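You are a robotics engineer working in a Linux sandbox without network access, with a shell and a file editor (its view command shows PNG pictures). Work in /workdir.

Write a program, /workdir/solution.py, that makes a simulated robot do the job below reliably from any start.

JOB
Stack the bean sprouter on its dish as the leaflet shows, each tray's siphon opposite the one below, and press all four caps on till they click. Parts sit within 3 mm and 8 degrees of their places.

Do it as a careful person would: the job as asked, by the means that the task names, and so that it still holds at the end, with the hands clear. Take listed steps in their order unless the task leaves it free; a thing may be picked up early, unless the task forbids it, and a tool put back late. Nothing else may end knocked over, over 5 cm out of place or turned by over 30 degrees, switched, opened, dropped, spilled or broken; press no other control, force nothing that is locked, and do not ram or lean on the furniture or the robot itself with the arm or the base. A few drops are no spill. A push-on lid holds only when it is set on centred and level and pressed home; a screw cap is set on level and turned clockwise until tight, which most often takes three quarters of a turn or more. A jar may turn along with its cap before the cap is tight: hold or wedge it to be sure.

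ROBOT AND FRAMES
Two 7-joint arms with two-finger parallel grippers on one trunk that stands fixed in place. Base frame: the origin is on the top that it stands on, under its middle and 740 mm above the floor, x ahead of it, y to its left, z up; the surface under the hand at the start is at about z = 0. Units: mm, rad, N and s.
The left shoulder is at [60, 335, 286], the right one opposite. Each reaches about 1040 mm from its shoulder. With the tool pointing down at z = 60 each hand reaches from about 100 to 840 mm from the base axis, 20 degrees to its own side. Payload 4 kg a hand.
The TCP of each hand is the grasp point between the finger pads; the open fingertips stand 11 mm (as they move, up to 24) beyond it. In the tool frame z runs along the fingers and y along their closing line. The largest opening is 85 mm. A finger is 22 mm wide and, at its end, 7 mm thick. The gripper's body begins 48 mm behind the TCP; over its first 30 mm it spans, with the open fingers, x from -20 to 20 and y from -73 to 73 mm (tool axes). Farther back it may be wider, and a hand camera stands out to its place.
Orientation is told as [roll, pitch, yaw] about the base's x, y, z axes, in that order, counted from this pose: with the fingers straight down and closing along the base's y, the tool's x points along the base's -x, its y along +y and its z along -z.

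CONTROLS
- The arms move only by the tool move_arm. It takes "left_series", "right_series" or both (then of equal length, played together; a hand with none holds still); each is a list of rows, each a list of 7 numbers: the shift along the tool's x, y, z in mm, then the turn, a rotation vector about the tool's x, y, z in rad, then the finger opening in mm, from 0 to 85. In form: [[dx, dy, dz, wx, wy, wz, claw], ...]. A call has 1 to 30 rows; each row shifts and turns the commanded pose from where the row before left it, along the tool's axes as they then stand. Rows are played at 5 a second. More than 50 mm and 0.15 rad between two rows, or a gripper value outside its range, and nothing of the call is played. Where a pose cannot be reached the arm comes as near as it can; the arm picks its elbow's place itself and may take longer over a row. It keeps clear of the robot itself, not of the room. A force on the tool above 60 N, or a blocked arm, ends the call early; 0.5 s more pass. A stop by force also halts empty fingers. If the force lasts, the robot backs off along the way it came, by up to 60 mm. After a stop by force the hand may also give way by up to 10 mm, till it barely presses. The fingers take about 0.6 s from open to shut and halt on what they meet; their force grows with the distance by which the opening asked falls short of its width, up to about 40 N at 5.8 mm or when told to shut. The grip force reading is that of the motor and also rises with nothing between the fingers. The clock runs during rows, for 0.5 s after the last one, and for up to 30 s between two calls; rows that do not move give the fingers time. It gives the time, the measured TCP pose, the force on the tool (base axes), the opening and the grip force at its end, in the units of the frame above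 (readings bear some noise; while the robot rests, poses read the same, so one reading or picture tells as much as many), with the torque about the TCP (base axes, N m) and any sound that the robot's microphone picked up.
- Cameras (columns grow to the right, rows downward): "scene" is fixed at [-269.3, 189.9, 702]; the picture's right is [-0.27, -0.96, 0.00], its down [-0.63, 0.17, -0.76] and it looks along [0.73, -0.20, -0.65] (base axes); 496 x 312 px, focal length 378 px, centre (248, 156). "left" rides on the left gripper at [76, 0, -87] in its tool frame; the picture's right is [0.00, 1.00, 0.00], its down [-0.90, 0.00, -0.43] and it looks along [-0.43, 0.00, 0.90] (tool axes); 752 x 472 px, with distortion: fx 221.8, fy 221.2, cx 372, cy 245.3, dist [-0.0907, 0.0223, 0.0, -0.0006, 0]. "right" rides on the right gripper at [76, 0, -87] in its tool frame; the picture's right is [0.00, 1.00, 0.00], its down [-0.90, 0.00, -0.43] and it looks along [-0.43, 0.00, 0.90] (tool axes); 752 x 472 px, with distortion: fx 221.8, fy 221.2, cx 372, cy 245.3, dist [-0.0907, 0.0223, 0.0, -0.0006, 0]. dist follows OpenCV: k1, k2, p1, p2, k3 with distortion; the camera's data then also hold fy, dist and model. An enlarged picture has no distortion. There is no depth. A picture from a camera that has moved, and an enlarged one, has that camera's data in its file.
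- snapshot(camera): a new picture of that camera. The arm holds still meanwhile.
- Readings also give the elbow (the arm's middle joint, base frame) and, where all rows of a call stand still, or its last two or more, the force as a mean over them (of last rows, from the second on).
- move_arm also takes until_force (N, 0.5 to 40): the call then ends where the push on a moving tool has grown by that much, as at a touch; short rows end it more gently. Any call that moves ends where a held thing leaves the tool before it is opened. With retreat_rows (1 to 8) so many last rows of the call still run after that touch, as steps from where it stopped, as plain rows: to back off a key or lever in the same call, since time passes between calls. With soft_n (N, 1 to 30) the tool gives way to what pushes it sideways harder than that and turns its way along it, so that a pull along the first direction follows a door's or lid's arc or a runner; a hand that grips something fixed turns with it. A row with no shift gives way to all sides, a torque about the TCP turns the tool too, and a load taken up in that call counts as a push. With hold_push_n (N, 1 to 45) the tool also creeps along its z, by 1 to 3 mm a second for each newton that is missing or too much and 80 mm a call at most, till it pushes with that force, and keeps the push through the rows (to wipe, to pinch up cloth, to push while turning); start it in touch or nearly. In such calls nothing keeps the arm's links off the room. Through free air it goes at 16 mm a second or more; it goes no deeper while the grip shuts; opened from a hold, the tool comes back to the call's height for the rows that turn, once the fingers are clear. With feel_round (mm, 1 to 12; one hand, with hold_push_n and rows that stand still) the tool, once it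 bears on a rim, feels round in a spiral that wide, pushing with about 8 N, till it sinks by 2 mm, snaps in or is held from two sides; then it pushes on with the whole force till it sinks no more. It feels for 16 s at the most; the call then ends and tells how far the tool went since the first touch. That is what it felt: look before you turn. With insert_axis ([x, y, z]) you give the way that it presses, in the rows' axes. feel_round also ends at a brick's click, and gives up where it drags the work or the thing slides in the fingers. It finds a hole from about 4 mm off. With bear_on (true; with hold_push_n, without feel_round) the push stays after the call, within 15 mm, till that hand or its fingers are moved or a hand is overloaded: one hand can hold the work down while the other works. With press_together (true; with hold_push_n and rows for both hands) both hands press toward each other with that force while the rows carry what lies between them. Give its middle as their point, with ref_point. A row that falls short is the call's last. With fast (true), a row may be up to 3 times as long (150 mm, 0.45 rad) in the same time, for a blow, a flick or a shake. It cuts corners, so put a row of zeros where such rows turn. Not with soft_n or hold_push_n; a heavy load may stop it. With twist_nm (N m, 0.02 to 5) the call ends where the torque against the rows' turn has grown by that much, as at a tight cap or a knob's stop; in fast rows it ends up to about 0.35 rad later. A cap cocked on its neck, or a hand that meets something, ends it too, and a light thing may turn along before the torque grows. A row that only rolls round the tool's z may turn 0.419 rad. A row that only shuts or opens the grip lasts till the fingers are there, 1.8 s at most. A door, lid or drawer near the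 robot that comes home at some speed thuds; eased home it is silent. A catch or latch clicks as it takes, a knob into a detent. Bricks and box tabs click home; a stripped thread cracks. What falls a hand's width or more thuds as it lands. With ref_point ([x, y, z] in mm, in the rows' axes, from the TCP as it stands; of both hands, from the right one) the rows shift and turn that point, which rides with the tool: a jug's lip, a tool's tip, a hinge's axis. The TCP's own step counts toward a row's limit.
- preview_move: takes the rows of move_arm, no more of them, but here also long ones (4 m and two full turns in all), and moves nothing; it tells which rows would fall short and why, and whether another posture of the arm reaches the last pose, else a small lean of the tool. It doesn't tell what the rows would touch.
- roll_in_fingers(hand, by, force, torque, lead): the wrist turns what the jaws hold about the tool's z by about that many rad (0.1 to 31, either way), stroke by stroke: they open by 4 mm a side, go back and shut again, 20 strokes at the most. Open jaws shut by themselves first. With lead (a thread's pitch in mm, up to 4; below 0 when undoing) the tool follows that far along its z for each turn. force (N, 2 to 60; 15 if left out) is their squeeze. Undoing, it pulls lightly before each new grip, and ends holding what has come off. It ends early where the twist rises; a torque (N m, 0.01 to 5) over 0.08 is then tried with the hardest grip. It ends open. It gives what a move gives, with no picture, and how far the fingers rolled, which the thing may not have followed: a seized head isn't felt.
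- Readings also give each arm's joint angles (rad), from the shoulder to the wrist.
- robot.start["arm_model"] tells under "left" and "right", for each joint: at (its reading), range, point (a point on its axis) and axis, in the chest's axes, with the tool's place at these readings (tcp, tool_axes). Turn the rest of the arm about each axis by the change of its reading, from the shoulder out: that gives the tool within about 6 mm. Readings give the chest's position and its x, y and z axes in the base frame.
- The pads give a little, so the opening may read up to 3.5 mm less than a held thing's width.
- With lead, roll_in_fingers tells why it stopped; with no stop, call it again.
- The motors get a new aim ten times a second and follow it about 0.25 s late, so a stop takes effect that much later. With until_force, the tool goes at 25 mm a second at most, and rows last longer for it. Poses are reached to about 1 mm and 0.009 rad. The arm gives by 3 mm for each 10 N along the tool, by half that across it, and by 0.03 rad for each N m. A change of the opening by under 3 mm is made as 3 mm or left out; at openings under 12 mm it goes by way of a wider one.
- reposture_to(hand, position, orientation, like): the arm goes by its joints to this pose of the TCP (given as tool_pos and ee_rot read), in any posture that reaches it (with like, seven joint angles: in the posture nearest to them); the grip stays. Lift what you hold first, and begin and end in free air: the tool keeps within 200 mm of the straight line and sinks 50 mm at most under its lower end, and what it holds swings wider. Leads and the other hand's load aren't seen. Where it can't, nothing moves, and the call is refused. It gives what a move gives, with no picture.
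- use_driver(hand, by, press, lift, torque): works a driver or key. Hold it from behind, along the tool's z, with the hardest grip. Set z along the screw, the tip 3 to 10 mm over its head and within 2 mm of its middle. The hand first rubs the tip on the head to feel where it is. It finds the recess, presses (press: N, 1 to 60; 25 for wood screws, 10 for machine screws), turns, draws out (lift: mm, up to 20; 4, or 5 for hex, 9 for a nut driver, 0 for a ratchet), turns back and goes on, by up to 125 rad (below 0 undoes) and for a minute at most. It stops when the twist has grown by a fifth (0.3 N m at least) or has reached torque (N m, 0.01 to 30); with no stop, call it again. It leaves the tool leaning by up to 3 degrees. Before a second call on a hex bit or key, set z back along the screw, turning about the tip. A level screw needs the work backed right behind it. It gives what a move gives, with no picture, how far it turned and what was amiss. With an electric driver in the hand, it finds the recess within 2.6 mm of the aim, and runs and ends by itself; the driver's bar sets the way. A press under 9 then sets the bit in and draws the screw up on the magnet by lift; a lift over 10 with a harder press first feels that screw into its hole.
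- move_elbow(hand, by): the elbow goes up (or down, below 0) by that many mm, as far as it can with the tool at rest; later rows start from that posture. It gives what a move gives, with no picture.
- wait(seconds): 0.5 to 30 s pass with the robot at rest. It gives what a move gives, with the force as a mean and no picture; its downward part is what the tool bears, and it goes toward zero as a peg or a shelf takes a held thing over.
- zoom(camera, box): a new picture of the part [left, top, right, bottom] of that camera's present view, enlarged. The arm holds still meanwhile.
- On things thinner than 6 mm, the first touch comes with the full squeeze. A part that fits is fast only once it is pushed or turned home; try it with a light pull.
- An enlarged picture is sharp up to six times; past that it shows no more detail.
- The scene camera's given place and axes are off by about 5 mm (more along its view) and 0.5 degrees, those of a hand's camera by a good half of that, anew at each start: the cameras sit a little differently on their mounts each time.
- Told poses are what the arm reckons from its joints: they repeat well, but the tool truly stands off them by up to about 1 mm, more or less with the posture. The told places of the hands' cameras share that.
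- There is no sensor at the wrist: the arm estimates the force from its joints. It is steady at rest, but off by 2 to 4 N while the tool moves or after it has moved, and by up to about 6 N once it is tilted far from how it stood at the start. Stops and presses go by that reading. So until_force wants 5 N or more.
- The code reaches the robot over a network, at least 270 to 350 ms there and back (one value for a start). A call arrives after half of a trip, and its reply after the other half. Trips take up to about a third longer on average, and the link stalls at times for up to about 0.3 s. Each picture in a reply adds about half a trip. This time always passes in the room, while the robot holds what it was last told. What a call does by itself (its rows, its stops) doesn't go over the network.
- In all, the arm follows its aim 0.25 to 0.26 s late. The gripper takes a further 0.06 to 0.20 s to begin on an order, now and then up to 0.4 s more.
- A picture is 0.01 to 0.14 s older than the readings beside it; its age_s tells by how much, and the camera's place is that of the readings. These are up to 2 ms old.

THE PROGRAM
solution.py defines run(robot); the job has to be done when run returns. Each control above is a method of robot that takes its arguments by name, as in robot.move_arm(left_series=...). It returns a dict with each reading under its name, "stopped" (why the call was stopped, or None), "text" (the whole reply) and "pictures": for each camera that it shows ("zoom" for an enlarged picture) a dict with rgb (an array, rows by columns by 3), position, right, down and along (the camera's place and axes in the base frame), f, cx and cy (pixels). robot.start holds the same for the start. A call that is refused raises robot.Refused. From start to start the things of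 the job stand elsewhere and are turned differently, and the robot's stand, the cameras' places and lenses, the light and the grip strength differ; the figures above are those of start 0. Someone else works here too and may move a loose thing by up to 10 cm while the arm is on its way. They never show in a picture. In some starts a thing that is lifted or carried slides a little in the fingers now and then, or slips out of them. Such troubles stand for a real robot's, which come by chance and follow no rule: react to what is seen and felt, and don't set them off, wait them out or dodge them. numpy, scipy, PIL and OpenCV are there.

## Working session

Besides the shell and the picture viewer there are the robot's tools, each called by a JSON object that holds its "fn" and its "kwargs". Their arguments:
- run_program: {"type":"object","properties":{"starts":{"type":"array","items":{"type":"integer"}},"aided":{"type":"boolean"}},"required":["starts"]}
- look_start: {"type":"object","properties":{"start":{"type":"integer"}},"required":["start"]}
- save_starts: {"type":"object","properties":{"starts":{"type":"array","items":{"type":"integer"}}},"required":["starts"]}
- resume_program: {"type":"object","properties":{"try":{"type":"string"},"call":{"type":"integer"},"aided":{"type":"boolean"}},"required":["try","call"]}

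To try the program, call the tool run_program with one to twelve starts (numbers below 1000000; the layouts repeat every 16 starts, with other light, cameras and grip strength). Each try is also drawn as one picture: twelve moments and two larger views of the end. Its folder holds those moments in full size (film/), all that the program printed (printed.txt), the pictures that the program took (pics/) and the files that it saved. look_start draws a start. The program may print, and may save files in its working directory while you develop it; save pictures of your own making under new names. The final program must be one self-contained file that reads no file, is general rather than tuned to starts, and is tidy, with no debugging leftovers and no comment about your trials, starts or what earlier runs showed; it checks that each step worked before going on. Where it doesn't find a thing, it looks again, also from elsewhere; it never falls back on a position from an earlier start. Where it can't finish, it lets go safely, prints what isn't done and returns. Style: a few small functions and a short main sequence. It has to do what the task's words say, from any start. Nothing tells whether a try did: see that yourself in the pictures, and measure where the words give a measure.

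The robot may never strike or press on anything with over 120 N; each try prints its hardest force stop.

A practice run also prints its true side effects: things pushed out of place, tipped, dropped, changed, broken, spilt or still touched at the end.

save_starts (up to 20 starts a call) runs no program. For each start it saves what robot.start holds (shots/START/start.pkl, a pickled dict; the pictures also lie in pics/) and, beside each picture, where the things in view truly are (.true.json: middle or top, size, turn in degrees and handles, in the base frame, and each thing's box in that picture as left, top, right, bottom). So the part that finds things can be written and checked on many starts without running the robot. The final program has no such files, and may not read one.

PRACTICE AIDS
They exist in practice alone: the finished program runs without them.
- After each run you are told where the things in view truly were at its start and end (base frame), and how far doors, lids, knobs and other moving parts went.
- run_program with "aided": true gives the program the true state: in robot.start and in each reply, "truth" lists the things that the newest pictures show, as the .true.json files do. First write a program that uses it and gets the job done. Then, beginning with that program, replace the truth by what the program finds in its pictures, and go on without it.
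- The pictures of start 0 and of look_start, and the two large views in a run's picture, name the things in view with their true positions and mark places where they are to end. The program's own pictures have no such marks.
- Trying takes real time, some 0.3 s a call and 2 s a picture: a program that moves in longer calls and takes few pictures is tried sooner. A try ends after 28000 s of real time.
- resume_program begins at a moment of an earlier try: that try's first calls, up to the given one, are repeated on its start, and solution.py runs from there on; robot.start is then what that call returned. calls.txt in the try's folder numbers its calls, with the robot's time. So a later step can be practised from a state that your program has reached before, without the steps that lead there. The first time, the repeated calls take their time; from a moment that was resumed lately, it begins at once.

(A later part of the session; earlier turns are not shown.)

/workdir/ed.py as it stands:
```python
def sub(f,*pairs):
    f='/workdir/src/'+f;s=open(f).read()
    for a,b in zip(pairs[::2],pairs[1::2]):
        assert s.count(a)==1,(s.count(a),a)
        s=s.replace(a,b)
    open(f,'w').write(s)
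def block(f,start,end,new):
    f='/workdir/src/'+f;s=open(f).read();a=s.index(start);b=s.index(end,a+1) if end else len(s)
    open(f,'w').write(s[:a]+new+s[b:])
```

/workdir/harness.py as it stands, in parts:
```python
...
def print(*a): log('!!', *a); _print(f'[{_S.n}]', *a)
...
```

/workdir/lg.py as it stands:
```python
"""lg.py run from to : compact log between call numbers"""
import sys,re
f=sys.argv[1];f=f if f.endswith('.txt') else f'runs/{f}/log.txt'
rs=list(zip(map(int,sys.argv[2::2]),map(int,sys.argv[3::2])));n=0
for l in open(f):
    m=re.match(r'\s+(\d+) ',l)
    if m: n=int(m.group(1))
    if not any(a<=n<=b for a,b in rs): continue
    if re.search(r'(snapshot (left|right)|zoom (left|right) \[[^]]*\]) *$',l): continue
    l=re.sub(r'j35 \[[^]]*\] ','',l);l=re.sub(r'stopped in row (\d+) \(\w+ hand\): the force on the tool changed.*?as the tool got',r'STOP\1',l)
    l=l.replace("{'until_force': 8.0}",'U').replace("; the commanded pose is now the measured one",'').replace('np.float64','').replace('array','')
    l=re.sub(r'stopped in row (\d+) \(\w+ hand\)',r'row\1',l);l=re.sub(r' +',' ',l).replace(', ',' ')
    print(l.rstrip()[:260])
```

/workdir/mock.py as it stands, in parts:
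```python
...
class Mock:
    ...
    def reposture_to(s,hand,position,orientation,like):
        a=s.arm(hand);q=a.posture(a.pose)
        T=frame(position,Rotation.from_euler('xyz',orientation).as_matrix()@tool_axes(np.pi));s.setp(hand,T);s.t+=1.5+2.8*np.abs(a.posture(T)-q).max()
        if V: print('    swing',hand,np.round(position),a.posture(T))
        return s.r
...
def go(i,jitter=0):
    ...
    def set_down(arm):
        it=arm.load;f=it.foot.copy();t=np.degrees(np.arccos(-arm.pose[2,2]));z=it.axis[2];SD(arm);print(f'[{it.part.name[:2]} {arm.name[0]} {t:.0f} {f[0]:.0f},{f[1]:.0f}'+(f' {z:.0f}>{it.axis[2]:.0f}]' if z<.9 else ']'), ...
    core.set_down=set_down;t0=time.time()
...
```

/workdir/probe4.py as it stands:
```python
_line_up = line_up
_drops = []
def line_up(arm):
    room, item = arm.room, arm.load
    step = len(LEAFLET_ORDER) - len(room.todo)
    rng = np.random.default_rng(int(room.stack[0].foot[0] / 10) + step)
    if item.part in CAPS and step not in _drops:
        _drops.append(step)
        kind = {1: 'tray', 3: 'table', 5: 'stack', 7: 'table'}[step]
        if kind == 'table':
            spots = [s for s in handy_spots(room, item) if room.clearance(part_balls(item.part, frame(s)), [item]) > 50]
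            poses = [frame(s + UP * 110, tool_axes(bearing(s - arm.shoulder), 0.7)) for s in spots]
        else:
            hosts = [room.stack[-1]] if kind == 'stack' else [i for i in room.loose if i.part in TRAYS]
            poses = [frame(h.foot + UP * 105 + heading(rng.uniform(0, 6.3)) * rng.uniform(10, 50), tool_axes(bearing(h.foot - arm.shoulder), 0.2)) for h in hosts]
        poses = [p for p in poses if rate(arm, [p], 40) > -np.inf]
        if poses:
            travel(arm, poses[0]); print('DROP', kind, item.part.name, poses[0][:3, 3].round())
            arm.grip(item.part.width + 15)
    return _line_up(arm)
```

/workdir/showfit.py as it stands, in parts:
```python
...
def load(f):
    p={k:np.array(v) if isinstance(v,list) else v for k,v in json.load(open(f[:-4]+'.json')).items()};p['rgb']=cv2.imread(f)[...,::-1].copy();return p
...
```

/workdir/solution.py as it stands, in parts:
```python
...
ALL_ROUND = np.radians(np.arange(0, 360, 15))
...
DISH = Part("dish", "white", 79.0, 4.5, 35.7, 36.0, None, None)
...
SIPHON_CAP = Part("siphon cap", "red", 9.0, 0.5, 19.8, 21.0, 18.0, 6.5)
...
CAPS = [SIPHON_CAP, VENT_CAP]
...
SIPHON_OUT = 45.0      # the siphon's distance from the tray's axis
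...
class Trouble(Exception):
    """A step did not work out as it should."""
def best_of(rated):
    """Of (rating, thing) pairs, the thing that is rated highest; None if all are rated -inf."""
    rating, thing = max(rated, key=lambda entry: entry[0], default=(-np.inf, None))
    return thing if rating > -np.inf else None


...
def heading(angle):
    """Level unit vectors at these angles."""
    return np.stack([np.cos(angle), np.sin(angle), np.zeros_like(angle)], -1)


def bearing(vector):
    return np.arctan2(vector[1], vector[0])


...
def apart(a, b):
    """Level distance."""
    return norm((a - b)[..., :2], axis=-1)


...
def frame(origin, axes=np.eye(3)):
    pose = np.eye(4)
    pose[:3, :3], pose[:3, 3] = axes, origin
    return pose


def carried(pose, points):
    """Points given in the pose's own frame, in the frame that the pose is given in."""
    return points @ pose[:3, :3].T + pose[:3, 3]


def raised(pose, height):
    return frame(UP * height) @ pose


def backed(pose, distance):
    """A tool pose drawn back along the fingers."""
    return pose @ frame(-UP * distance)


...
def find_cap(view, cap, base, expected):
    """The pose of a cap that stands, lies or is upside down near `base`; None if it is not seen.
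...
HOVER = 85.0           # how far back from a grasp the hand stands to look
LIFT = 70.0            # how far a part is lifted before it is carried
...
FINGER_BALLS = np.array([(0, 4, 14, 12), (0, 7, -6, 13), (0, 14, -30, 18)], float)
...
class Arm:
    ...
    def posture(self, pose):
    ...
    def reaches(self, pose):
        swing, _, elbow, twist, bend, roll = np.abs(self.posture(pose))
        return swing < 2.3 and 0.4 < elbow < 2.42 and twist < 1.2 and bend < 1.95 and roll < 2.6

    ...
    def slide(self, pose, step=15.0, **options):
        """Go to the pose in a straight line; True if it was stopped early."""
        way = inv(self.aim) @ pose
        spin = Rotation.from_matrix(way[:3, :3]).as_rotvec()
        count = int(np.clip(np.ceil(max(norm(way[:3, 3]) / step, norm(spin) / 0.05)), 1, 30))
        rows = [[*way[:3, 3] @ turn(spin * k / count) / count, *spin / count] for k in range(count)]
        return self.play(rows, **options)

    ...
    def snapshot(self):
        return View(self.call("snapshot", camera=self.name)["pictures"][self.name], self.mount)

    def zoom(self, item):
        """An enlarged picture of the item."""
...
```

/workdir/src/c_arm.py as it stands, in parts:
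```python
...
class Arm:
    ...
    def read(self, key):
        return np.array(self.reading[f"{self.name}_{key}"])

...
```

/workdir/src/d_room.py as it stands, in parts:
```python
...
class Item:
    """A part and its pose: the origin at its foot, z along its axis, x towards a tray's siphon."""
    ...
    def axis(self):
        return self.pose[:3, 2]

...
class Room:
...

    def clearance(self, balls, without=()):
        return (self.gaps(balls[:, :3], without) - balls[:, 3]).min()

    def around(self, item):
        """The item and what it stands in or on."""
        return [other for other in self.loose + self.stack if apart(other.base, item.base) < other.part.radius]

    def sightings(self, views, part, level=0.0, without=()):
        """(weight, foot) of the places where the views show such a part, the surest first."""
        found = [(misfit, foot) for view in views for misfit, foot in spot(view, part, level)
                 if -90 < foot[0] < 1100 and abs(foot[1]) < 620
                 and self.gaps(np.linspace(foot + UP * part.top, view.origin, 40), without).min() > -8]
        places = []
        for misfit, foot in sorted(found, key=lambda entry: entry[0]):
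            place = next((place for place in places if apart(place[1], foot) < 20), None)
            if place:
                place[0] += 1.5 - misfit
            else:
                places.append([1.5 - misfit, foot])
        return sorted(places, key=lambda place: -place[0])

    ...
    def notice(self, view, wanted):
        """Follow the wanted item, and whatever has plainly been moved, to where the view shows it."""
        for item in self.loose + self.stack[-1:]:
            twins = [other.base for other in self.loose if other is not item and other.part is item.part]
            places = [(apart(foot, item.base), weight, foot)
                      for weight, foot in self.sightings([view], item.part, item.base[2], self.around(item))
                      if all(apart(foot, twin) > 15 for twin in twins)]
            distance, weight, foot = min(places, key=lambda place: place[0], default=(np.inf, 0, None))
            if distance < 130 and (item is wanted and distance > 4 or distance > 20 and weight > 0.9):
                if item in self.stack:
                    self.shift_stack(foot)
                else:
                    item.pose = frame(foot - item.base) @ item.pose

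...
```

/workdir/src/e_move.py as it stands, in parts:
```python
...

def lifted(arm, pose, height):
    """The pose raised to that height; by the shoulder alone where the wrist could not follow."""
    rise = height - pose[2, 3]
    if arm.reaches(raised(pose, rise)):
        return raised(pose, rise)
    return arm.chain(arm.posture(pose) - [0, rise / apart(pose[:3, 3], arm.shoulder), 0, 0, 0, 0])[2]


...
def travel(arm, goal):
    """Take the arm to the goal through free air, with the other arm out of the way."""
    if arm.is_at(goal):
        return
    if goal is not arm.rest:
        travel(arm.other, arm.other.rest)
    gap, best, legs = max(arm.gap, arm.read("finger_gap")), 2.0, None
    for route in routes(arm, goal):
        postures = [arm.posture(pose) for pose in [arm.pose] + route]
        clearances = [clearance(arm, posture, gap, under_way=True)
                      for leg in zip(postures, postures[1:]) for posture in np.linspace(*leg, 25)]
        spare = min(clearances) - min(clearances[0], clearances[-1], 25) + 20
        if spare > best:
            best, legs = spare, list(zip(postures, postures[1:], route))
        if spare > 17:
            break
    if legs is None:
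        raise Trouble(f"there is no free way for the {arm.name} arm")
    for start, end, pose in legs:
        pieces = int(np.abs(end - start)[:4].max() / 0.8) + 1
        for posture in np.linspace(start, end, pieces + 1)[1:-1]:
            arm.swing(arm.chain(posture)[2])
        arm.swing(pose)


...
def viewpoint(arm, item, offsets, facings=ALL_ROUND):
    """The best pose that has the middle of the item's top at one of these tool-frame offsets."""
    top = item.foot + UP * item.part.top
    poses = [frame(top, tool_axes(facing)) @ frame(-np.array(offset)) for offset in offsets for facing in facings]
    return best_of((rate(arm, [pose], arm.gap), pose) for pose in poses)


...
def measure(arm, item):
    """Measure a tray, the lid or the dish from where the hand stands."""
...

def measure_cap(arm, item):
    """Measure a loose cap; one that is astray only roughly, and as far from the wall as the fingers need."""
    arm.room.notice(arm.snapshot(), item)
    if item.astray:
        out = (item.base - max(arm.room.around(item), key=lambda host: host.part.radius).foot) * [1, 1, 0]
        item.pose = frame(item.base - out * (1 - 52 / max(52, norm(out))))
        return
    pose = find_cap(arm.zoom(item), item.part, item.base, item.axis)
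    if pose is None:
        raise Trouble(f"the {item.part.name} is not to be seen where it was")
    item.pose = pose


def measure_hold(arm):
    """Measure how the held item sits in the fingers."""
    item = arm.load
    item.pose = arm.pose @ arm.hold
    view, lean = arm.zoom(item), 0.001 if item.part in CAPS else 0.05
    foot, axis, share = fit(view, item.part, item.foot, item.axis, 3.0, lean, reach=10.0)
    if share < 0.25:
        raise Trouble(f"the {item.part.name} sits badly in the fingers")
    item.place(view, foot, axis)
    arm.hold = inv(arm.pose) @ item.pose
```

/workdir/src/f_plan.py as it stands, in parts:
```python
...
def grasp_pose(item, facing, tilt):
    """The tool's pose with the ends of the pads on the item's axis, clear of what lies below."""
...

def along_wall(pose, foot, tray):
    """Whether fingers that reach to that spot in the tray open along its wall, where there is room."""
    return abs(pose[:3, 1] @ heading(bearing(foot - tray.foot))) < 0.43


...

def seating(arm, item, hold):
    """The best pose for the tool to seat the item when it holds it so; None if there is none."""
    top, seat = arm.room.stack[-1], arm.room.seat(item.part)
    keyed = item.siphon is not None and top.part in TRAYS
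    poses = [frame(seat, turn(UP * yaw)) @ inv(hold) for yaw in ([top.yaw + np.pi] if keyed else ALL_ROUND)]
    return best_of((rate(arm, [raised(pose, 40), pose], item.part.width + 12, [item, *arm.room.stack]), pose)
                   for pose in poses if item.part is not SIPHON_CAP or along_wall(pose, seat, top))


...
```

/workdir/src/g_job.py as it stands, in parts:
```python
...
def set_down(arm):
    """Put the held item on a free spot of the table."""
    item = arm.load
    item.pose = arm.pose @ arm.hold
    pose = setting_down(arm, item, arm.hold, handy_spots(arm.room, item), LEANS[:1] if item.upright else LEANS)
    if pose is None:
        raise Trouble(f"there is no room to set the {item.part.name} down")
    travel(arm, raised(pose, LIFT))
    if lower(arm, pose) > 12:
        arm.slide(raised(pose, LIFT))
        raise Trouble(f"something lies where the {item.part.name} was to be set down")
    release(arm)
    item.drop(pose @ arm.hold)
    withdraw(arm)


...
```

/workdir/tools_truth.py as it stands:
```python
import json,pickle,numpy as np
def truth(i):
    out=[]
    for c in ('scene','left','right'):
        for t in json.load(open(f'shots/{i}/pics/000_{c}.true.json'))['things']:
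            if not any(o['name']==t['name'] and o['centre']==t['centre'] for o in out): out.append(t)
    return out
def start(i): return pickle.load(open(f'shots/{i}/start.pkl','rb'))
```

{"fn": "run_program", "kwargs": {"starts": [8,9,11,2], "aided": true}}

```text
start 8: the program ran to its end; ended at 882 s after 378 calls; force stops 0; side effects: sprout siphon1 is still touched; picture: runs/023_start8/film.png
truly, at the start (base frame, mm): drip dish middle [416.0, 67.0, 18.0], turned -171.0 degrees; sprouting tray middle [357.0, -208.0, 23.0], turned -70.0 degrees; sprouting tray middle [566.0, -293.0, 23.0], turned -88.0 degrees; sprouting tray middle [566.0, 404.0, 23.0], turned 78.0 degrees; sprouter lid middle [298.0, 274.0, 19.0], turned -83.0 degrees; siphon cap middle [458.0, -335.0, 11.0], turned -14.0 degrees; siphon cap middle [356.0, -435.0, 11.0], turned 112.0 degrees; siphon cap middle [505.0, 208.0, 11.0], turned 170.0 degrees; vent cap middle [442.0, 528.0, 9.0], turned -36.0 degrees; leaflet middle [674.0, 28.0, 133.0], turned -90.0 degrees
truly, at the end (base frame, mm): drip dish middle [411.0, 75.0, 18.0], turned -171.0 degrees; sprouting tray middle [411.0, 76.0, 52.0], turned -29.0 degrees; sprouting tray middle [410.0, 78.0, 90.0], turned 151.0 degrees; sprouting tray middle [465.0, -87.0, 23.0], turned -62.0 degrees; sprouter lid middle [298.0, 274.0, 19.0], turned -83.0 degrees; siphon cap middle [476.0, -63.0, 76.0], turned -86.0 degrees; vent cap middle [442.0, 528.0, 9.0], turned -36.0 degrees; leaflet middle [674.0, 28.0, 133.0], turned -90.0 degrees
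[69] DROP tray siphon cap [587. 372. 105.]
[70] Trouble: the siphon cap slipped out of the fingers.
[142] Trouble: the fingers missed the siphon cap.
[209] DROP table siphon cap [ 546. -330.  110.]
[210] Trouble: the siphon cap slipped out of the fingers.
[325] DROP stack siphon cap [426.  59. 210.]
[326] Trouble: the siphon cap slipped out of the fingers.
[368] Trouble: something lies where the siphon cap was to be set down.
[370] Trouble: something lies where the siphon cap was to be set down.
[372] Trouble: something lies where the siphon cap was to be set down.
[374] Trouble: something lies where the siphon cap was to be set down.
[376] Trouble: something lies where the siphon cap was to be set down.
[376] Giving up: the siphon cap could not be put on. Not put on: siphon cap, lid, vent cap.
[378] The hands could not be put to rest: something lies where the siphon cap was to be set down.

start 9: the program ran to its end; ended at 322 s after 146 calls; force stops 0; side effects: none; picture: runs/023_start9/film.png
truly, at the start (base frame, mm): drip dish middle [450.0, 52.0, 18.0], turned -120.0 degrees; sprouting tray middle [126.0, -176.0, 23.0], turned -111.0 degrees; sprouting tray middle [473.0, -247.0, 23.0], turned 107.0 degrees; sprouting tray middle [490.0, 293.0, 23.0], turned -115.0 degrees; sprouter lid middle [213.0, 189.0, 19.0], turned -130.0 degrees; siphon cap middle [377.0, -368.0, 11.0], turned 24.0 degrees; siphon cap middle [607.0, -376.0, 11.0], turned 39.0 degrees; siphon cap middle [474.0, 527.0, 11.0], turned -148.0 degrees; vent cap middle [515.0, 447.0, 9.0], turned 112.0 degrees; leaflet middle [674.0, 28.0, 133.0], turned -90.0 degrees
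truly, at the end (base frame, mm): drip dish middle [450.0, 52.0, 18.0], turned -120.0 degrees; sprouting tray middle [451.0, 53.0, 52.0], turned -59.0 degrees; sprouting tray middle [476.0, -245.0, 23.0], turned 107.0 degrees; sprouting tray middle [490.0, 293.0, 23.0], turned -115.0 degrees; sprouter lid middle [213.0, 189.0, 19.0], turned -130.0 degrees; siphon cap middle [534.0, -226.0, 26.0], turned 171.0 degrees; siphon cap middle [607.0, -376.0, 11.0], turned 39.0 degrees; siphon cap middle [474.0, 527.0, 11.0], turned -148.0 degrees; vent cap middle [515.0, 447.0, 9.0], turned 112.0 degrees
[70] DROP tray siphon cap [ 481. -245.  105.]
[71] Trouble: the siphon cap slipped out of the fingers.
[84] Trouble: the fingers met something on the way to the siphon cap.
[97] Trouble: the fingers met something on the way to the siphon cap.
[110] Trouble: the fingers met something on the way to the siphon cap.
[123] Trouble: the fingers met something on the way to the siphon cap.
[142] Trouble: the fingers met something on the way to the siphon cap.
[142] Giving up: the siphon cap could not be put on. Not put on: siphon cap, yellow tray, siphon cap, blue tray, siphon cap, lid, vent cap.

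start 11: the program ran to its end; ended at 1607 s after 580 calls; force stops 0; side effects: none; picture: runs/023_start11/film.png
truly, at the start (base frame, mm): drip dish middle [217.0, 103.0, 18.0], turned 113.0 degrees; sprouting tray middle [254.0, -285.0, 23.0], turned 154.0 degrees; sprouting tray middle [447.0, 37.0, 23.0], turned 18.0 degrees; sprouting tray middle [278.0, 338.0, 23.0], turned -82.0 degrees; sprouter lid middle [406.0, 539.0, 19.0], turned 1.0 degrees; siphon cap middle [527.0, -287.0, 11.0], turned -63.0 degrees; siphon cap middle [266.0, -106.0, 11.0], turned 1.0 degrees; siphon cap middle [496.0, 373.0, 11.0], turned -162.0 degrees; vent cap middle [271.0, 550.0, 9.0], turned 83.0 degrees; leaflet middle [682.0, 125.0, 133.0], turned -90.0 degrees
truly, at the end (base frame, mm): drip dish middle [217.0, 103.0, 18.0], turned 113.0 degrees; sprouting tray middle [218.0, 102.0, 52.0], turned -165.0 degrees; sprouting tray middle [217.0, 102.0, 90.0], turned 15.0 degrees; sprouting tray middle [216.0, 103.0, 128.0], turned -164.0 degrees; sprouter lid middle [406.0, 539.0, 19.0], turned 1.0 degrees; siphon cap middle [197.0, 105.0, 129.0], turned 151.0 degrees; vent cap middle [271.0, 550.0, 9.0], turned 83.0 degrees
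[73] DROP tray siphon cap [439.  49. 105.]
[74] Trouble: the siphon cap slipped out of the fingers.
[114] Trouble: the siphon cap is not to be seen where it was.
[199] DROP table siphon cap [480.  99. 110.]
[200] Trouble: the siphon cap slipped out of the fingers.
[275] Trouble: the right arm was held up on its way.
[329] DROP stack siphon cap [197. 104. 210.]
[330] Trouble: the siphon cap slipped out of the fingers.
[379] Trouble: the fingers met something on the way to the siphon cap.
[428] Trouble: the fingers met something on the way to the siphon cap.
[477] Trouble: the fingers met something on the way to the siphon cap.
[526] Trouble: the fingers met something on the way to the siphon cap.
[575] Trouble: the fingers met something on the way to the siphon cap.
[575] Giving up: the siphon cap could not be put on. Not put on: siphon cap, lid, vent cap.

start 2: the program ran to its end; ended at 774 s after 258 calls; force stops 0; side effects: none; picture: runs/023_start2/film.png
truly, at the start (base frame, mm): drip dish middle [497.0, 65.0, 18.0], turned 72.0 degrees; sprouting tray middle [194.0, 88.0, 23.0], turned 89.0 degrees; sprouting tray middle [200.0, -150.0, 23.0], turned 4.0 degrees; sprouting tray middle [729.0, -128.0, 23.0], turned 170.0 degrees; sprouter lid middle [728.0, 186.0, 19.0], turned 148.0 degrees; siphon cap middle [404.0, -160.0, 11.0], turned 4.0 degrees; siphon cap middle [446.0, -148.0, 11.0], turned 80.0 degrees; siphon cap middle [771.0, 45.0, 11.0], turned -65.0 degrees; vent cap middle [854.0, -80.0, 9.0], turned 122.0 degrees; leaflet middle [478.0, -335.0, 133.0], turned -180.0 degrees
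truly, at the end (base frame, mm): drip dish middle [497.0, 65.0, 18.0], turned 72.0 degrees; sprouting tray middle [497.0, 65.0, 52.0], turned 59.0 degrees; sprouting tray middle [200.0, -150.0, 23.0], turned 4.0 degrees; sprouting tray middle [726.0, -129.0, 23.0], turned 169.0 degrees; sprouter lid middle [728.0, 186.0, 19.0], turned 148.0 degrees; siphon cap middle [404.0, -160.0, 11.0], turned 4.0 degrees; siphon cap middle [676.0, -140.0, 23.0], turned 102.0 degrees; siphon cap middle [771.0, 45.0, 11.0], turned -65.0 degrees; vent cap middle [854.0, -80.0, 9.0], turned 122.0 degrees
[65] DROP tray siphon cap [ 673. -142.  105.]
[66] Trouble: the siphon cap slipped out of the fingers.
[113] Trouble: the fingers met something on the way to the siphon cap.
[148] Trouble: the fingers met something on the way to the siphon cap.
[183] Trouble: the fingers met something on the way to the siphon cap.
[218] Trouble: the fingers met something on the way to the siphon cap.
[253] Trouble: the fingers met something on the way to the siphon cap.
[253] Giving up: the siphon cap could not be put on. Not put on: siphon cap, yellow tray, siphon cap, blue tray, siphon cap, lid, vent cap.
```

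```bash
cd /workdir; python3 lg.py 023_start11 268 277 | cut -c1-260; echo; grep -n "dish \[" runs/023_start8/log.txt | sed -E 's/j35 \[[^]]*\] //;s/ +/ /g' | cut -c1-220; python3 lg.py 023_start8 360 369 | cut -c1-200; python3 lg.py 023_start9 81 84 | cut -c1-200;  python3 lg.py 023_start11 376 379 | cut -c1-200
```

```text
 268 t622 repo r [277.5 338.0 131.2] [ 0. 0. -1.83] F [1.9 -0.7 1.8] g 84.8 0.1
 fit blue tray from [278.28 338.46 0. ] to [277.64 338.38 0.26] axis [0. 0.3] share 1.00
 find_siphon (([283.85 294.23 24.49]) (-82.0) (44.58))
> take right blue tray[277.64 338.38 0. ] [277.64 338.38 46.3 ]
 271 t625 move r [277.9 337.9 101.7] [ 0. 0. -1.83] F [-0.1 -1.3 2.2] g 38.3 0.1
 272 t629 move r [277.7 337.9 47.0] [ 0. 0. -1.83] F [-0.6 -2.0 2.5] g 38.3 0.2 U
 273 t631 move r [277.7 338.0 47.5] [ 0. 0. -1.83] F [-0.8 -1.6 2.4] g 20.1 37.7 tray [277 338 23] y-82 t0
 274 t634 move r [277.7 337.9 118.8] [ 0. 0. -1.83] F [1.6 0.1 -1.9] g 20.1 38.1 tray [277 338 94] y-82 t0
> stack_on right
> line_up right
 275 t639 repo r [156.7 254.1 251.0] [0.02 0.02 2.99] F [10.0 -7.6 -2.7] g 20.1 37.3 tray [159 253 226] y-173 t19
!! Trouble: the right arm was held up on its way.
> free_hands
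> set_down right
 276 t646 repo r [216.2 296.2 117.5] [ 0. 0. -1.82] F [-0.5 -0.5 1.8] g 20.1 37.2 tray [216 297 93] y-98 t7
> lower right [216.06 296.62 47.5 ]
 277 t649 move r [216.1 296.3 69.8] [ 0. 0. -1.82] F [-2.1 -1.1 2.0] g 20.1 37.5 U tray [216 297 45] y-98 t7

525: 366 t847 repo l [480.3, -65.6, 101.0] [-0. -0. 2.38] F [2.8, -0.8, 2.0] g 25.7 40.4 dish [416, 68, 18] y0 t0 | tray [415, 69, 52] y-29 t0 | tray [415, 71, 90] y151 t0 | tray [457, -47, 111] y-54 t44 | cap [479, -60,
527: 367 t849 move l [479.9, -66.3, 54.6] [ 0. -0. 2.39] F [1.7, -2.8, 2.7] g 25.2 39.6 {'until_force': 8.0} stopped in row 10 (left hand): the held thing left the tool; the commanded pose is now the measured one dish [4
534: 369 t856 move l [480.6, -66.5, 61.7] [ 0. -0. 2.39] F [0.6, -0.7, 3.8] g 17.3 39.4 {'until_force': 8.0} stopped in row 10 (left hand): the force on the tool changed by as much as was asked; the commanded pose now li
541: 371 t862 move l [479.9, -65.7, 60.4] [ 0. -0. 2.39] F [1.5, -3.6, 0.7] g 17.3 39.9 {'until_force': 8.0} stopped in row 10 (left hand): the force on the tool changed by as much as was asked; the commanded pose now li
543: 372 t863 move l [478.9, -65.1, 101.9] [ 0. -0. 2.39] F [2.1, -0.8, 0.9] g 17.3 39.9 dish [411, 75, 18] y0 t0 | tray [465, -85, 24] y-61 t0
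> take left siphon cap[458.71 55.99 116. ] [458.71 55.99 146.8 ]
 361 t829 move l [458.8 56.0 201.2] [-0. -0.01 2.62] F [0.7 -0.3 1.8] g 36.5 0.0
 362 t833 move l [458.6 56.3 147.4] [-0. -0.01 2.62] F [0.3 -2.4 2.6] g 36.5 0.0 U
 363 t839 move l [458.7 56.2 147.8] [ 0. -0. 2.62] F [1.2 -2.5 3.0] g 25.7 39.6 tray [418 68 90] y151 t0 | tray [417 69 128] y-29 t0 | cap [456 62 128] y0 t106
 364 t841 move l [458.8 56.1 218.5] [-0. -0. 2.62] F [2.0 -0.3 -0.6] g 25.7 39.2 tray [417 69 198] y-29 t2 | cap [455 61 199] y0 t106
> set_down left
 365 t845 repo l [480.0 -65.8 209.8] [-0. -0. 2.39] F [1.1 -1.1 0.9] g 25.7 39.4 tray [442 -44 189] y-42 t3 | cap [478 -60 190] y0 t106
 366 t847 repo l [480.3 -65.6 101.0] [-0. -0. 2.38] F [2.8 -0.8 2.0] g 25.7 40.4 dish [416 68 18] y0 t0 | tray [415 69 52] y-29 t0 | tray [415 71 90] y151 t0 | tray [457 -47 111] y-54 t44 | cap [479 -
> lower left [480.04 -65.8 31.8 ]
 367 t849 move l [479.9 -66.3 54.6] [ 0. -0. 2.39] F [1.7 -2.8 2.7] g 25.2 39.6 U row10: the held thing left the tool dish [412 73 18] y0 t0 | tray [411 74 52] y-30 t0 | tray [410 76 90] y151 t0 | tra
 short by 22.8
 368 t851 move l [479.9 -65.9 102.4] [0. 0. 2.39] F [1.8 -1.3 -1.5] g 17.3 39.8 tray [411 75 52] y-30 t0 | tray [410 76 90] y150 t0 | tray [459 -52 106] y-62 t54 | cap [477 -64 77] y0 t136
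!! Trouble: something lies where the siphon cap was to be set down.
> free_hands
> set_down left
> lower left [480.04 -65.8 31.8 ]
 369 t856 move l [480.6 -66.5 61.7] [ 0. -0. 2.39] F [0.6 -0.7 3.8] g 17.3 39.4 U STOP10 dish [412 74 18] y0 t0 | tray [459 -50 69] y-65 t57 | cap [477 -64 36] y0 t136
 short by 29.9
 81 t180 repo r [531.9 -227.6 126.1] [ 0. 0. -3.14] F [-1.4 -1.4 0.1] g 85.2 0.2
> take right siphon cap[ 523.86 -230.05 10.7 ] [ 523.86 -230.05 41.5 ]
 83 t184 move r [523.2 -230.5 96.4] [ 0. 0. -3.14] F [0.1 0.3 1.2] g 36.5 0.2
 84 t187 move r [524.6 -229.7 68.0] [-0. 0.01 -3.14] F [-0.3 -1.1 0.7] g 36.5 0.1 U STOP10 cap [531 -228 26] y0 t180
!! Trouble: the fingers met something on the way to the siphon cap.
> free_hands
 376 t928 repo r [192.8 106.5 232.1] [ 0. -0.01 -0.52] F [1.9 -3.1 0.8] g 85.1 0.1
> take right siphon cap[192.99 106.42 116. ] [192.99 106.42 146.8 ]
 378 t933 move r [192.7 106.2 201.8] [-0. 0. -0.52] F [1.4 -1.3 0.8] g 36.0 0.1
 379 t937 move r [193.2 106.5 152.7] [-0.01 0. -0.52] F [0.7 -1.0 2.8] g 36.0 0.1 U STOP14 tray [216 103 127] y-164 t0
!! Trouble: the fingers met something on the way to the siphon cap.
> free_hands
```

```bash
cd /workdir; cat > /tmp/e.py <<'E'
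from ed import *
block('e_move.py','def clearance(','def lifted(','''def clearance(arm, posture, gap, without=(), in_air=False):
    """How far the arm is from everything, the other arm at rest included.

    In the air, what it holds counts too, and the fingers must keep off the table.
    """
    balls, other = arm.balls(posture, gap, in_air), arm.other.resting
    between = norm(balls[:, None, :3] - other[:, :3], axis=-1) - balls[:, 3:] - other[:, 3]
    lowest = balls if in_air else balls[:-2 * len(FINGER_BALLS)]
    return min(arm.room.clearance(balls, without), between.min() - 15, (lowest[:, 2] - lowest[:, 3]).min() - 15)


def rate(arm, poses, gap, without=(), in_air=False):
    """How good these poses are for the arm; -inf if one is out of reach or touches something."""
    if not all(arm.reaches(pose) for pose in poses):
        return -np.inf
    postures = [arm.posture(pose) for pose in poses]
    spare = min(clearance(arm, posture, gap, without, in_air) for posture in postures)
    _, _, elbow, twist, _, roll = postures[0]
    effort = (2 * abs(elbow - 1.5) + 2 * abs(twist) + abs(roll)
              + 1.5 * np.abs(postures[0] - arm.posture(arm.pose)).sum())
    return min(spare, 20) - effort if spare > 3 else -np.inf


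''')
sub('e_move.py','under_way=True','in_air=True','rate(arm, [pose], arm.gap), pose)','rate(arm, [pose], max(arm.gap, 30), in_air=True), pose)')
block('e_move.py','def measure_cap(','def measure_hold(','''def measure_cap(arm, item):
    """Measure a loose cap; of one that is astray, only its place and the part that it lies in."""
    if item.astray:
        measure(arm, arm.room.host(item))
    arm.room.notice(arm.snapshot(), item)
    pose = item.pose if item.astray else find_cap(arm.zoom(item), item.part, item.base, item.axis)
    if pose is None:
        raise Trouble(f"the {item.part.name} is not to be seen where it was")
    item.pose = pose


''')
sub('d_room.py','''    def sightings(''','''    def host(self, cap):
        """The part in which a cap is astray."""
        hosts = [item for item in self.loose + self.stack[-1:] if item.part not in CAPS]
        return min(hosts, key=lambda host: apart(host.foot, cap.foot))

    def sightings(''','(item is wanted and distance > 4 or','(item is wanted and (distance > 4 or item.astray) or')
block('f_plan.py','def along_wall(','def seating(','''def leeway(pose, tray):
    """How far fingers that close in the tray keep from its wall, its post and its siphon."""
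    swept = carried(inv(tray.pose) @ pose, np.mgrid[-11:12:5.5, -26:27:4, :1].reshape(3, -1).T)
    out = apart(swept, 0.0)
    return min(69 - out.max(), out.min() - 10, apart(swept, SIPHON_OUT * heading(0.0)).min() - 7)


def grasps(room, item, tilts):
    """(rating, arm, pose) of the ways in which a hand can take the item, the best first."""
    without, ways = room.around(item), []
    for arm, tilt, aside in product(room.arms, *([[0], range(-9, 10, 3)] if item.astray else [tilts, [0]])):
        ahead = bearing(item.foot - arm.shoulder) + np.array([0, -0.2, 0.2, -0.45, 0.45, -0.8, 0.8])
        lengthwise = bearing(item.axis) + np.array([0, np.pi])
        for facing in lengthwise if abs(item.axis[2]) < 0.7 else ahead if tilt else ALL_ROUND:
            pose = grasp_pose(item, facing, tilt) @ frame([aside, 0, 0])
            rating = rate(arm, [backed(pose, HOVER), pose, raised(pose, LIFT)], item.part.width + 18, without)
            cramped = max(0, 3 - leeway(pose, room.host(item))) if item.astray else 0
            if rating > -np.inf and cramped < 7:
                ways.append((rating - 8 * abs(np.sin(tilt)) - 12 * cramped - 3 * abs(aside), arm, pose))
    return sorted(ways, key=lambda way: -way[0])


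''')
sub('f_plan.py','''    return best_of((rate(arm, [raised(pose, 40), pose], item.part.width + 12, [item, *arm.room.stack]), pose)
                   for pose in poses if item.part is not SIPHON_CAP or along_wall(pose, seat, top))''',
'''    if item.part is SIPHON_CAP:     # the fingers have room to open only along the tray's wall
        poses = [pose for pose in poses if abs(pose[:3, 1] @ top.pose[:3, 0]) < 0.43]
    return best_of((rate(arm, [raised(pose, 40), pose], item.part.width + 12, [item, *arm.room.stack]), pose)
                   for pose in poses)''')
sub('g_job.py','''        arm.slide(raised(pose, LIFT))
        raise Trouble(f"something lies''','''        arm.slide(raised(pose, LIFT))
        arm.room.loose.append(Item(DISH, pose[:3, 3] * [1, 1, 0]))      # an obstacle till the next survey
        raise Trouble(f"something lies''')
E
PYTHONPATH=. python3 /tmp/e.py; python3 build.py dev; cat probe4.py >> solution.py; (timeout 560 python3 mock.py 3 4 5 6 19 20 21 22 > m1.txt 2>&1 &) ; timeout 550 python3 mock.py 11 13 27 29 43 45 0 1 8 9 > m2.txt 2>&1; sleep 30; cat m1.txt m2.txt
```

```text
layout 3 8 [202. 146.] [si l 12 240,529] [li r 12 252,356] sim 447 cpu 7
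layout 4 8 [350.  97.] [si r 20 241,-372] [ve r 12 224,399] sim 420 cpu 10
layout 5 8 [221.  94.] [si l 12 222,-344] [ve r 12 254,407] sim 443 cpu 10
layout 6 8 [186. -89.] [si r 0 107,72] [ve l 12 286,358] sim 485 cpu 8
layout 19 8 [202. 146.] [gr l 0 157,-98] [si l 12 232,522] [bl l 0 534,465] [li l 20 229,406] sim 524 cpu 10
layout 20 8 [350.  97.] [si l 12 293,446] [si r 12 279,-431] [ve r 12 241,371] sim 449 cpu 14
layout 21 8 [221.  94.] [si r 28 188,-382] [ve r 12 218,427] sim 436 cpu 11
layout 22 8 [186. -89.] [si r 12 249,-483] [ve l 12 270,408] sim 463 cpu 10
layout 11 8 [214. 101.] sim 407 cpu 2
layout 13 8 [205.  32.] [ve l 20 199,463] sim 413 cpu 6
layout 27 8 [214. 101.] [ve l 12 260,509] sim 403 cpu 7
layout 29 8 [205.  32.] [ve l 28 142,432] sim 418 cpu 7
layout 43 8 [214. 101.] [gr l 12 272,-343] [si l 0 256,-169] [si l 0 466,350] sim 479 cpu 10
layout 45 8 [205.  32.] [si r 35 153,-364] [ve l 12 226,467] sim 453 cpu 11
layout 0 8 [511. -62.] [bl r 12 743,-136] [si l 49 930,-57] [ve r 34 907,-192] sim 460 cpu 14
layout 1 8 [480.  45.] [gr r 12 726,-83] [ye l 12 760,225] [si l 34 880,78] [si r 24 874,-149] sim 474 cpu 14
layout 8 8 [421.  65.] sim 368 cpu 2
layout 9 8 [451.  52.] sim 371 cpu 2
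```

```bash
cd /workdir; python3 - <<'E'
s=open('mock.py').read()
s=s.replace("        if V: print('    swing'","""        if s.room.stack:
            c=[clearance(a,p,max(a.gap,s.width),in_air=True) for p in np.linspace(q,a.posture(T),15)]
            if min(c)<4: print(f'<{hand[0]} {a.load.part.name[:3] if a.load else "-"} {c[0]:.0f},{min(c):.0f},{c[-1]:.0f}@{position[0]:.0f},{position[1]:.0f},{position[2]:.0f}>',end=' ')
        if V: print('    swing'""")
s=s.replace("print(f'[{it.part.name[:2]}","V and print(f'[{it.part.name[:2]}")
open('mock.py','w').write(s)
E
(timeout 570 python3 mock.py 0 1 2 3 4 5 6 7 16 17 18 19 20 21 22 23 > m1.txt 2>&1 &) ; timeout 570 python3 mock.py 8 9 10 11 12 13 14 15 24 25 26 27 28 29 30 31 > m2.txt 2>&1; sleep 1; cat m1.txt m2.txt | cut -c1-300
```

```text
layout 0 8 [511. -62.] sim 460 cpu 14
layout 1 8 [480.  45.] sim 474 cpu 15
layout 2 8 [497.  67.] sim 429 cpu 13
layout 3 8 [202. 146.] sim 447 cpu 8
layout 4 8 [350.  97.] sim 420 cpu 11
layout 5 8 [221.  94.] sim 443 cpu 11
layout 6 8 [186. -89.] sim 485 cpu 10
layout 7 8 [451. -51.] sim 405 cpu 10
layout 16 8 [511. -62.] sim 464 cpu 16
layout 17 8 [480.  45.] sim 517 cpu 22
layout 8 8 [421.  65.] sim 368 cpu 3
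layout 9 8 [451.  52.] sim 371 cpu 2
layout 10 8 [449.   3.] sim 417 cpu 11
layout 11 8 [214. 101.] sim 407 cpu 2
layout 12 8 [483. -96.] sim 464 cpu 10
layout 13 8 [205.  32.] sim 413 cpu 8
layout 14 8 [448.  83.] sim 408 cpu 12
layout 15 8 [506.   3.] sim 464 cpu 11
layout 24 8 [421.  65.] sim 364 cpu 3
layout 25 8 [451.  52.] sim 369 cpu 3
layout 26 8 [449.   3.] sim 398 cpu 12
layout 27 8 [214. 101.] sim 403 cpu 8
layout 28 8 [483. -96.] Trouble: no hand can get at the green tray.
FAIL  [(array([1015.,  -16.,    0.]), array([0., 0., 1.]))]
sim 80 cpu 1
layout 29 8 [205.  32.] sim 418 cpu 7
layout 30 8 [448.  83.] sim 426 cpu 13
layout 31 8 [506.   3.] sim 441 cpu 12
```

{"fn": "run_program", "kwargs": {"starts": [8,9,11,2], "aided": true}}

```text
start 8: the program ran to its end; ended at 920 s after 391 calls; force stops 0; side effects: none; picture: runs/024_start8/film.png
truly, at the start (base frame, mm): drip dish middle [416.0, 67.0, 18.0], turned -171.0 degrees; sprouting tray middle [357.0, -208.0, 23.0], turned -70.0 degrees; sprouting tray middle [566.0, -293.0, 23.0], turned -88.0 degrees; sprouting tray middle [566.0, 404.0, 23.0], turned 78.0 degrees; sprouter lid middle [298.0, 274.0, 19.0], turned -83.0 degrees; siphon cap middle [458.0, -335.0, 11.0], turned -14.0 degrees; siphon cap middle [356.0, -435.0, 11.0], turned 112.0 degrees; siphon cap middle [505.0, 208.0, 11.0], turned 170.0 degrees; vent cap middle [442.0, 528.0, 9.0], turned -36.0 degrees; leaflet middle [674.0, 28.0, 133.0], turned -90.0 degrees
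truly, at the end (base frame, mm): drip dish middle [416.0, 67.0, 18.0], turned -171.0 degrees; sprouting tray middle [416.0, 68.0, 52.0], turned -30.0 degrees; sprouting tray middle [416.0, 68.0, 90.0], turned 150.0 degrees; sprouting tray middle [570.0, 404.0, 23.0], turned 79.0 degrees; sprouter lid middle [298.0, 274.0, 19.0], turned -83.0 degrees; siphon cap middle [551.0, -344.0, 9.0], turned 116.0 degrees; siphon cap middle [356.0, -435.0, 11.0], turned 112.0 degrees; vent cap middle [442.0, 528.0, 9.0], turned -36.0 degrees
[69] DROP tray siphon cap [592. 373. 105.]
[70] Trouble: the siphon cap slipped out of the fingers.
[99] Trouble: no hand can get at the siphon cap.
[118] Trouble: no hand can get at the siphon cap.
[255] DROP table siphon cap [ 546. -330.  110.]
[256] Trouble: the siphon cap slipped out of the fingers.
[285] Trouble: the siphon cap keeps moving.
[311] Trouble: the siphon cap keeps moving.
[337] Trouble: the siphon cap keeps moving.
[363] Trouble: the siphon cap keeps moving.
[389] Trouble: the siphon cap keeps moving.
[389] Giving up: the siphon cap could not be put on. Not put on: siphon cap, blue tray, siphon cap, lid, vent cap.

start 9: the program ran to its end; ended at 221 s after 105 calls; force stops 0; side effects: none; picture: runs/024_start9/film.png
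truly, at the start (base frame, mm): drip dish middle [450.0, 52.0, 18.0], turned -120.0 degrees; sprouting tray middle [126.0, -176.0, 23.0], turned -111.0 degrees; sprouting tray middle [473.0, -247.0, 23.0], turned 107.0 degrees; sprouting tray middle [490.0, 293.0, 23.0], turned -115.0 degrees; sprouter lid middle [213.0, 189.0, 19.0], turned -130.0 degrees; siphon cap middle [377.0, -368.0, 11.0], turned 24.0 degrees; siphon cap middle [607.0, -376.0, 11.0], turned 39.0 degrees; siphon cap middle [474.0, 527.0, 11.0], turned -148.0 degrees; vent cap middle [515.0, 447.0, 9.0], turned 112.0 degrees; leaflet middle [674.0, 28.0, 133.0], turned -90.0 degrees
truly, at the end (base frame, mm): drip dish middle [450.0, 52.0, 18.0], turned -120.0 degrees; sprouting tray middle [451.0, 51.0, 52.0], turned -59.0 degrees; sprouting tray middle [473.0, -247.0, 23.0], turned 107.0 degrees; sprouting tray middle [490.0, 293.0, 23.0], turned -115.0 degrees; sprouter lid middle [213.0, 189.0, 19.0], turned -130.0 degrees; siphon cap middle [531.0, -234.0, 26.0], turned 158.0 degrees; siphon cap middle [607.0, -376.0, 11.0], turned 39.0 degrees; siphon cap middle [474.0, 527.0, 11.0], turned -148.0 degrees; vent cap middle [515.0, 447.0, 9.0], turned 112.0 degrees
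[70] DROP tray siphon cap [ 481. -245.  105.]
[71] Trouble: the siphon cap slipped out of the fingers.
[80] Trouble: no hand can get at the siphon cap.
[86] Trouble: no hand can get at the siphon cap.
[92] Trouble: no hand can get at the siphon cap.
[98] Trouble: no hand can get at the siphon cap.
[104] Trouble: no hand can get at the siphon cap.
[104] Giving up: the siphon cap could not be put on. Not put on: siphon cap, yellow tray, siphon cap, blue tray, siphon cap, lid, vent cap.

start 11: the program ran to its end; ended at 393 s after 167 calls; force stops 0; side effects: none; picture: runs/024_start11/film.png
truly, at the start (base frame, mm): drip dish middle [217.0, 103.0, 18.0], turned 113.0 degrees; sprouting tray middle [254.0, -285.0, 23.0], turned 154.0 degrees; sprouting tray middle [447.0, 37.0, 23.0], turned 18.0 degrees; sprouting tray middle [278.0, 338.0, 23.0], turned -82.0 degrees; sprouter lid middle [406.0, 539.0, 19.0], turned 1.0 degrees; siphon cap middle [527.0, -287.0, 11.0], turned -63.0 degrees; siphon cap middle [266.0, -106.0, 11.0], turned 1.0 degrees; siphon cap middle [496.0, 373.0, 11.0], turned -162.0 degrees; vent cap middle [271.0, 550.0, 9.0], turned 83.0 degrees; leaflet middle [682.0, 125.0, 133.0], turned -90.0 degrees
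truly, at the end (base frame, mm): drip dish middle [217.0, 103.0, 18.0], turned 113.0 degrees; sprouting tray middle [217.0, 102.0, 52.0], turned -165.0 degrees; sprouting tray middle [447.0, 37.0, 23.0], turned 18.0 degrees; sprouting tray middle [278.0, 338.0, 23.0], turned -82.0 degrees; sprouter lid middle [406.0, 539.0, 19.0], turned 1.0 degrees; siphon cap middle [527.0, -287.0, 11.0], turned -63.0 degrees; siphon cap middle [353.0, 94.0, 11.0], turned 117.0 degrees; siphon cap middle [496.0, 373.0, 11.0], turned -162.0 degrees; vent cap middle [271.0, 550.0, 9.0], turned 83.0 degrees
[73] DROP tray siphon cap [429.  46. 105.]
[74] Trouble: the siphon cap slipped out of the fingers.
[103] Trouble: the fingers missed the siphon cap.
[118] Trouble: the fingers missed the siphon cap.
[133] Trouble: the fingers missed the siphon cap.
[148] Trouble: the fingers missed the siphon cap.
[163] Trouble: the fingers missed the siphon cap.
[163] Giving up: the siphon cap could not be put on. Not put on: siphon cap, yellow tray, siphon cap, blue tray, siphon cap, lid, vent cap.

start 2: the program ran to its end; ended at 960 s after 320 calls; force stops 0; side effects: none; picture: runs/024_start2/film.png
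truly, at the start (base frame, mm): drip dish middle [497.0, 65.0, 18.0], turned 72.0 degrees; sprouting tray middle [194.0, 88.0, 23.0], turned 89.0 degrees; sprouting tray middle [200.0, -150.0, 23.0], turned 4.0 degrees; sprouting tray middle [729.0, -128.0, 23.0], turned 170.0 degrees; sprouter lid middle [728.0, 186.0, 19.0], turned 148.0 degrees; siphon cap middle [404.0, -160.0, 11.0], turned 4.0 degrees; siphon cap middle [446.0, -148.0, 11.0], turned 80.0 degrees; siphon cap middle [771.0, 45.0, 11.0], turned -65.0 degrees; vent cap middle [854.0, -80.0, 9.0], turned 122.0 degrees; leaflet middle [478.0, -335.0, 133.0], turned -180.0 degrees
truly, at the end (base frame, mm): drip dish middle [497.0, 65.0, 18.0], turned 72.0 degrees; sprouting tray middle [498.0, 64.0, 52.0], turned 59.0 degrees; sprouting tray middle [200.0, -150.0, 23.0], turned 4.0 degrees; sprouting tray middle [728.0, -127.0, 23.0], turned 169.0 degrees; sprouter lid middle [728.0, 186.0, 19.0], turned 148.0 degrees; siphon cap middle [404.0, -160.0, 11.0], turned 4.0 degrees; siphon cap middle [672.0, -140.0, 23.0], turned 75.0 degrees; siphon cap middle [771.0, 45.0, 11.0], turned -65.0 degrees; vent cap middle [854.0, -80.0, 9.0], turned 122.0 degrees
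[65] DROP tray siphon cap [ 674. -142.  105.]
[66] Trouble: the siphon cap slipped out of the fingers.
[115] Trouble: the fingers met something on the way to the siphon cap.
[164] Trouble: the fingers met something on the way to the siphon cap.
[217] Trouble: the fingers met something on the way to the siphon cap.
[266] Trouble: the fingers met something on the way to the siphon cap.
[315] Trouble: the fingers met something on the way to the siphon cap.
[315] Giving up: the siphon cap could not be put on. Not put on: siphon cap, yellow tray, siphon cap, blue tray, siphon cap, lid, vent cap.
```

```bash
cd /workdir; cat m1.txt | tail -6
```

```text
layout 18 8 [497.  67.] sim 450 cpu 17
layout 19 8 [202. 146.] sim 524 cpu 12
layout 20 8 [350.  97.] sim 449 cpu 16
layout 21 8 [221.  94.] sim 436 cpu 12
layout 22 8 [186. -89.] sim 463 cpu 14
layout 23 8 [451. -51.] sim 461 cpu 10
```

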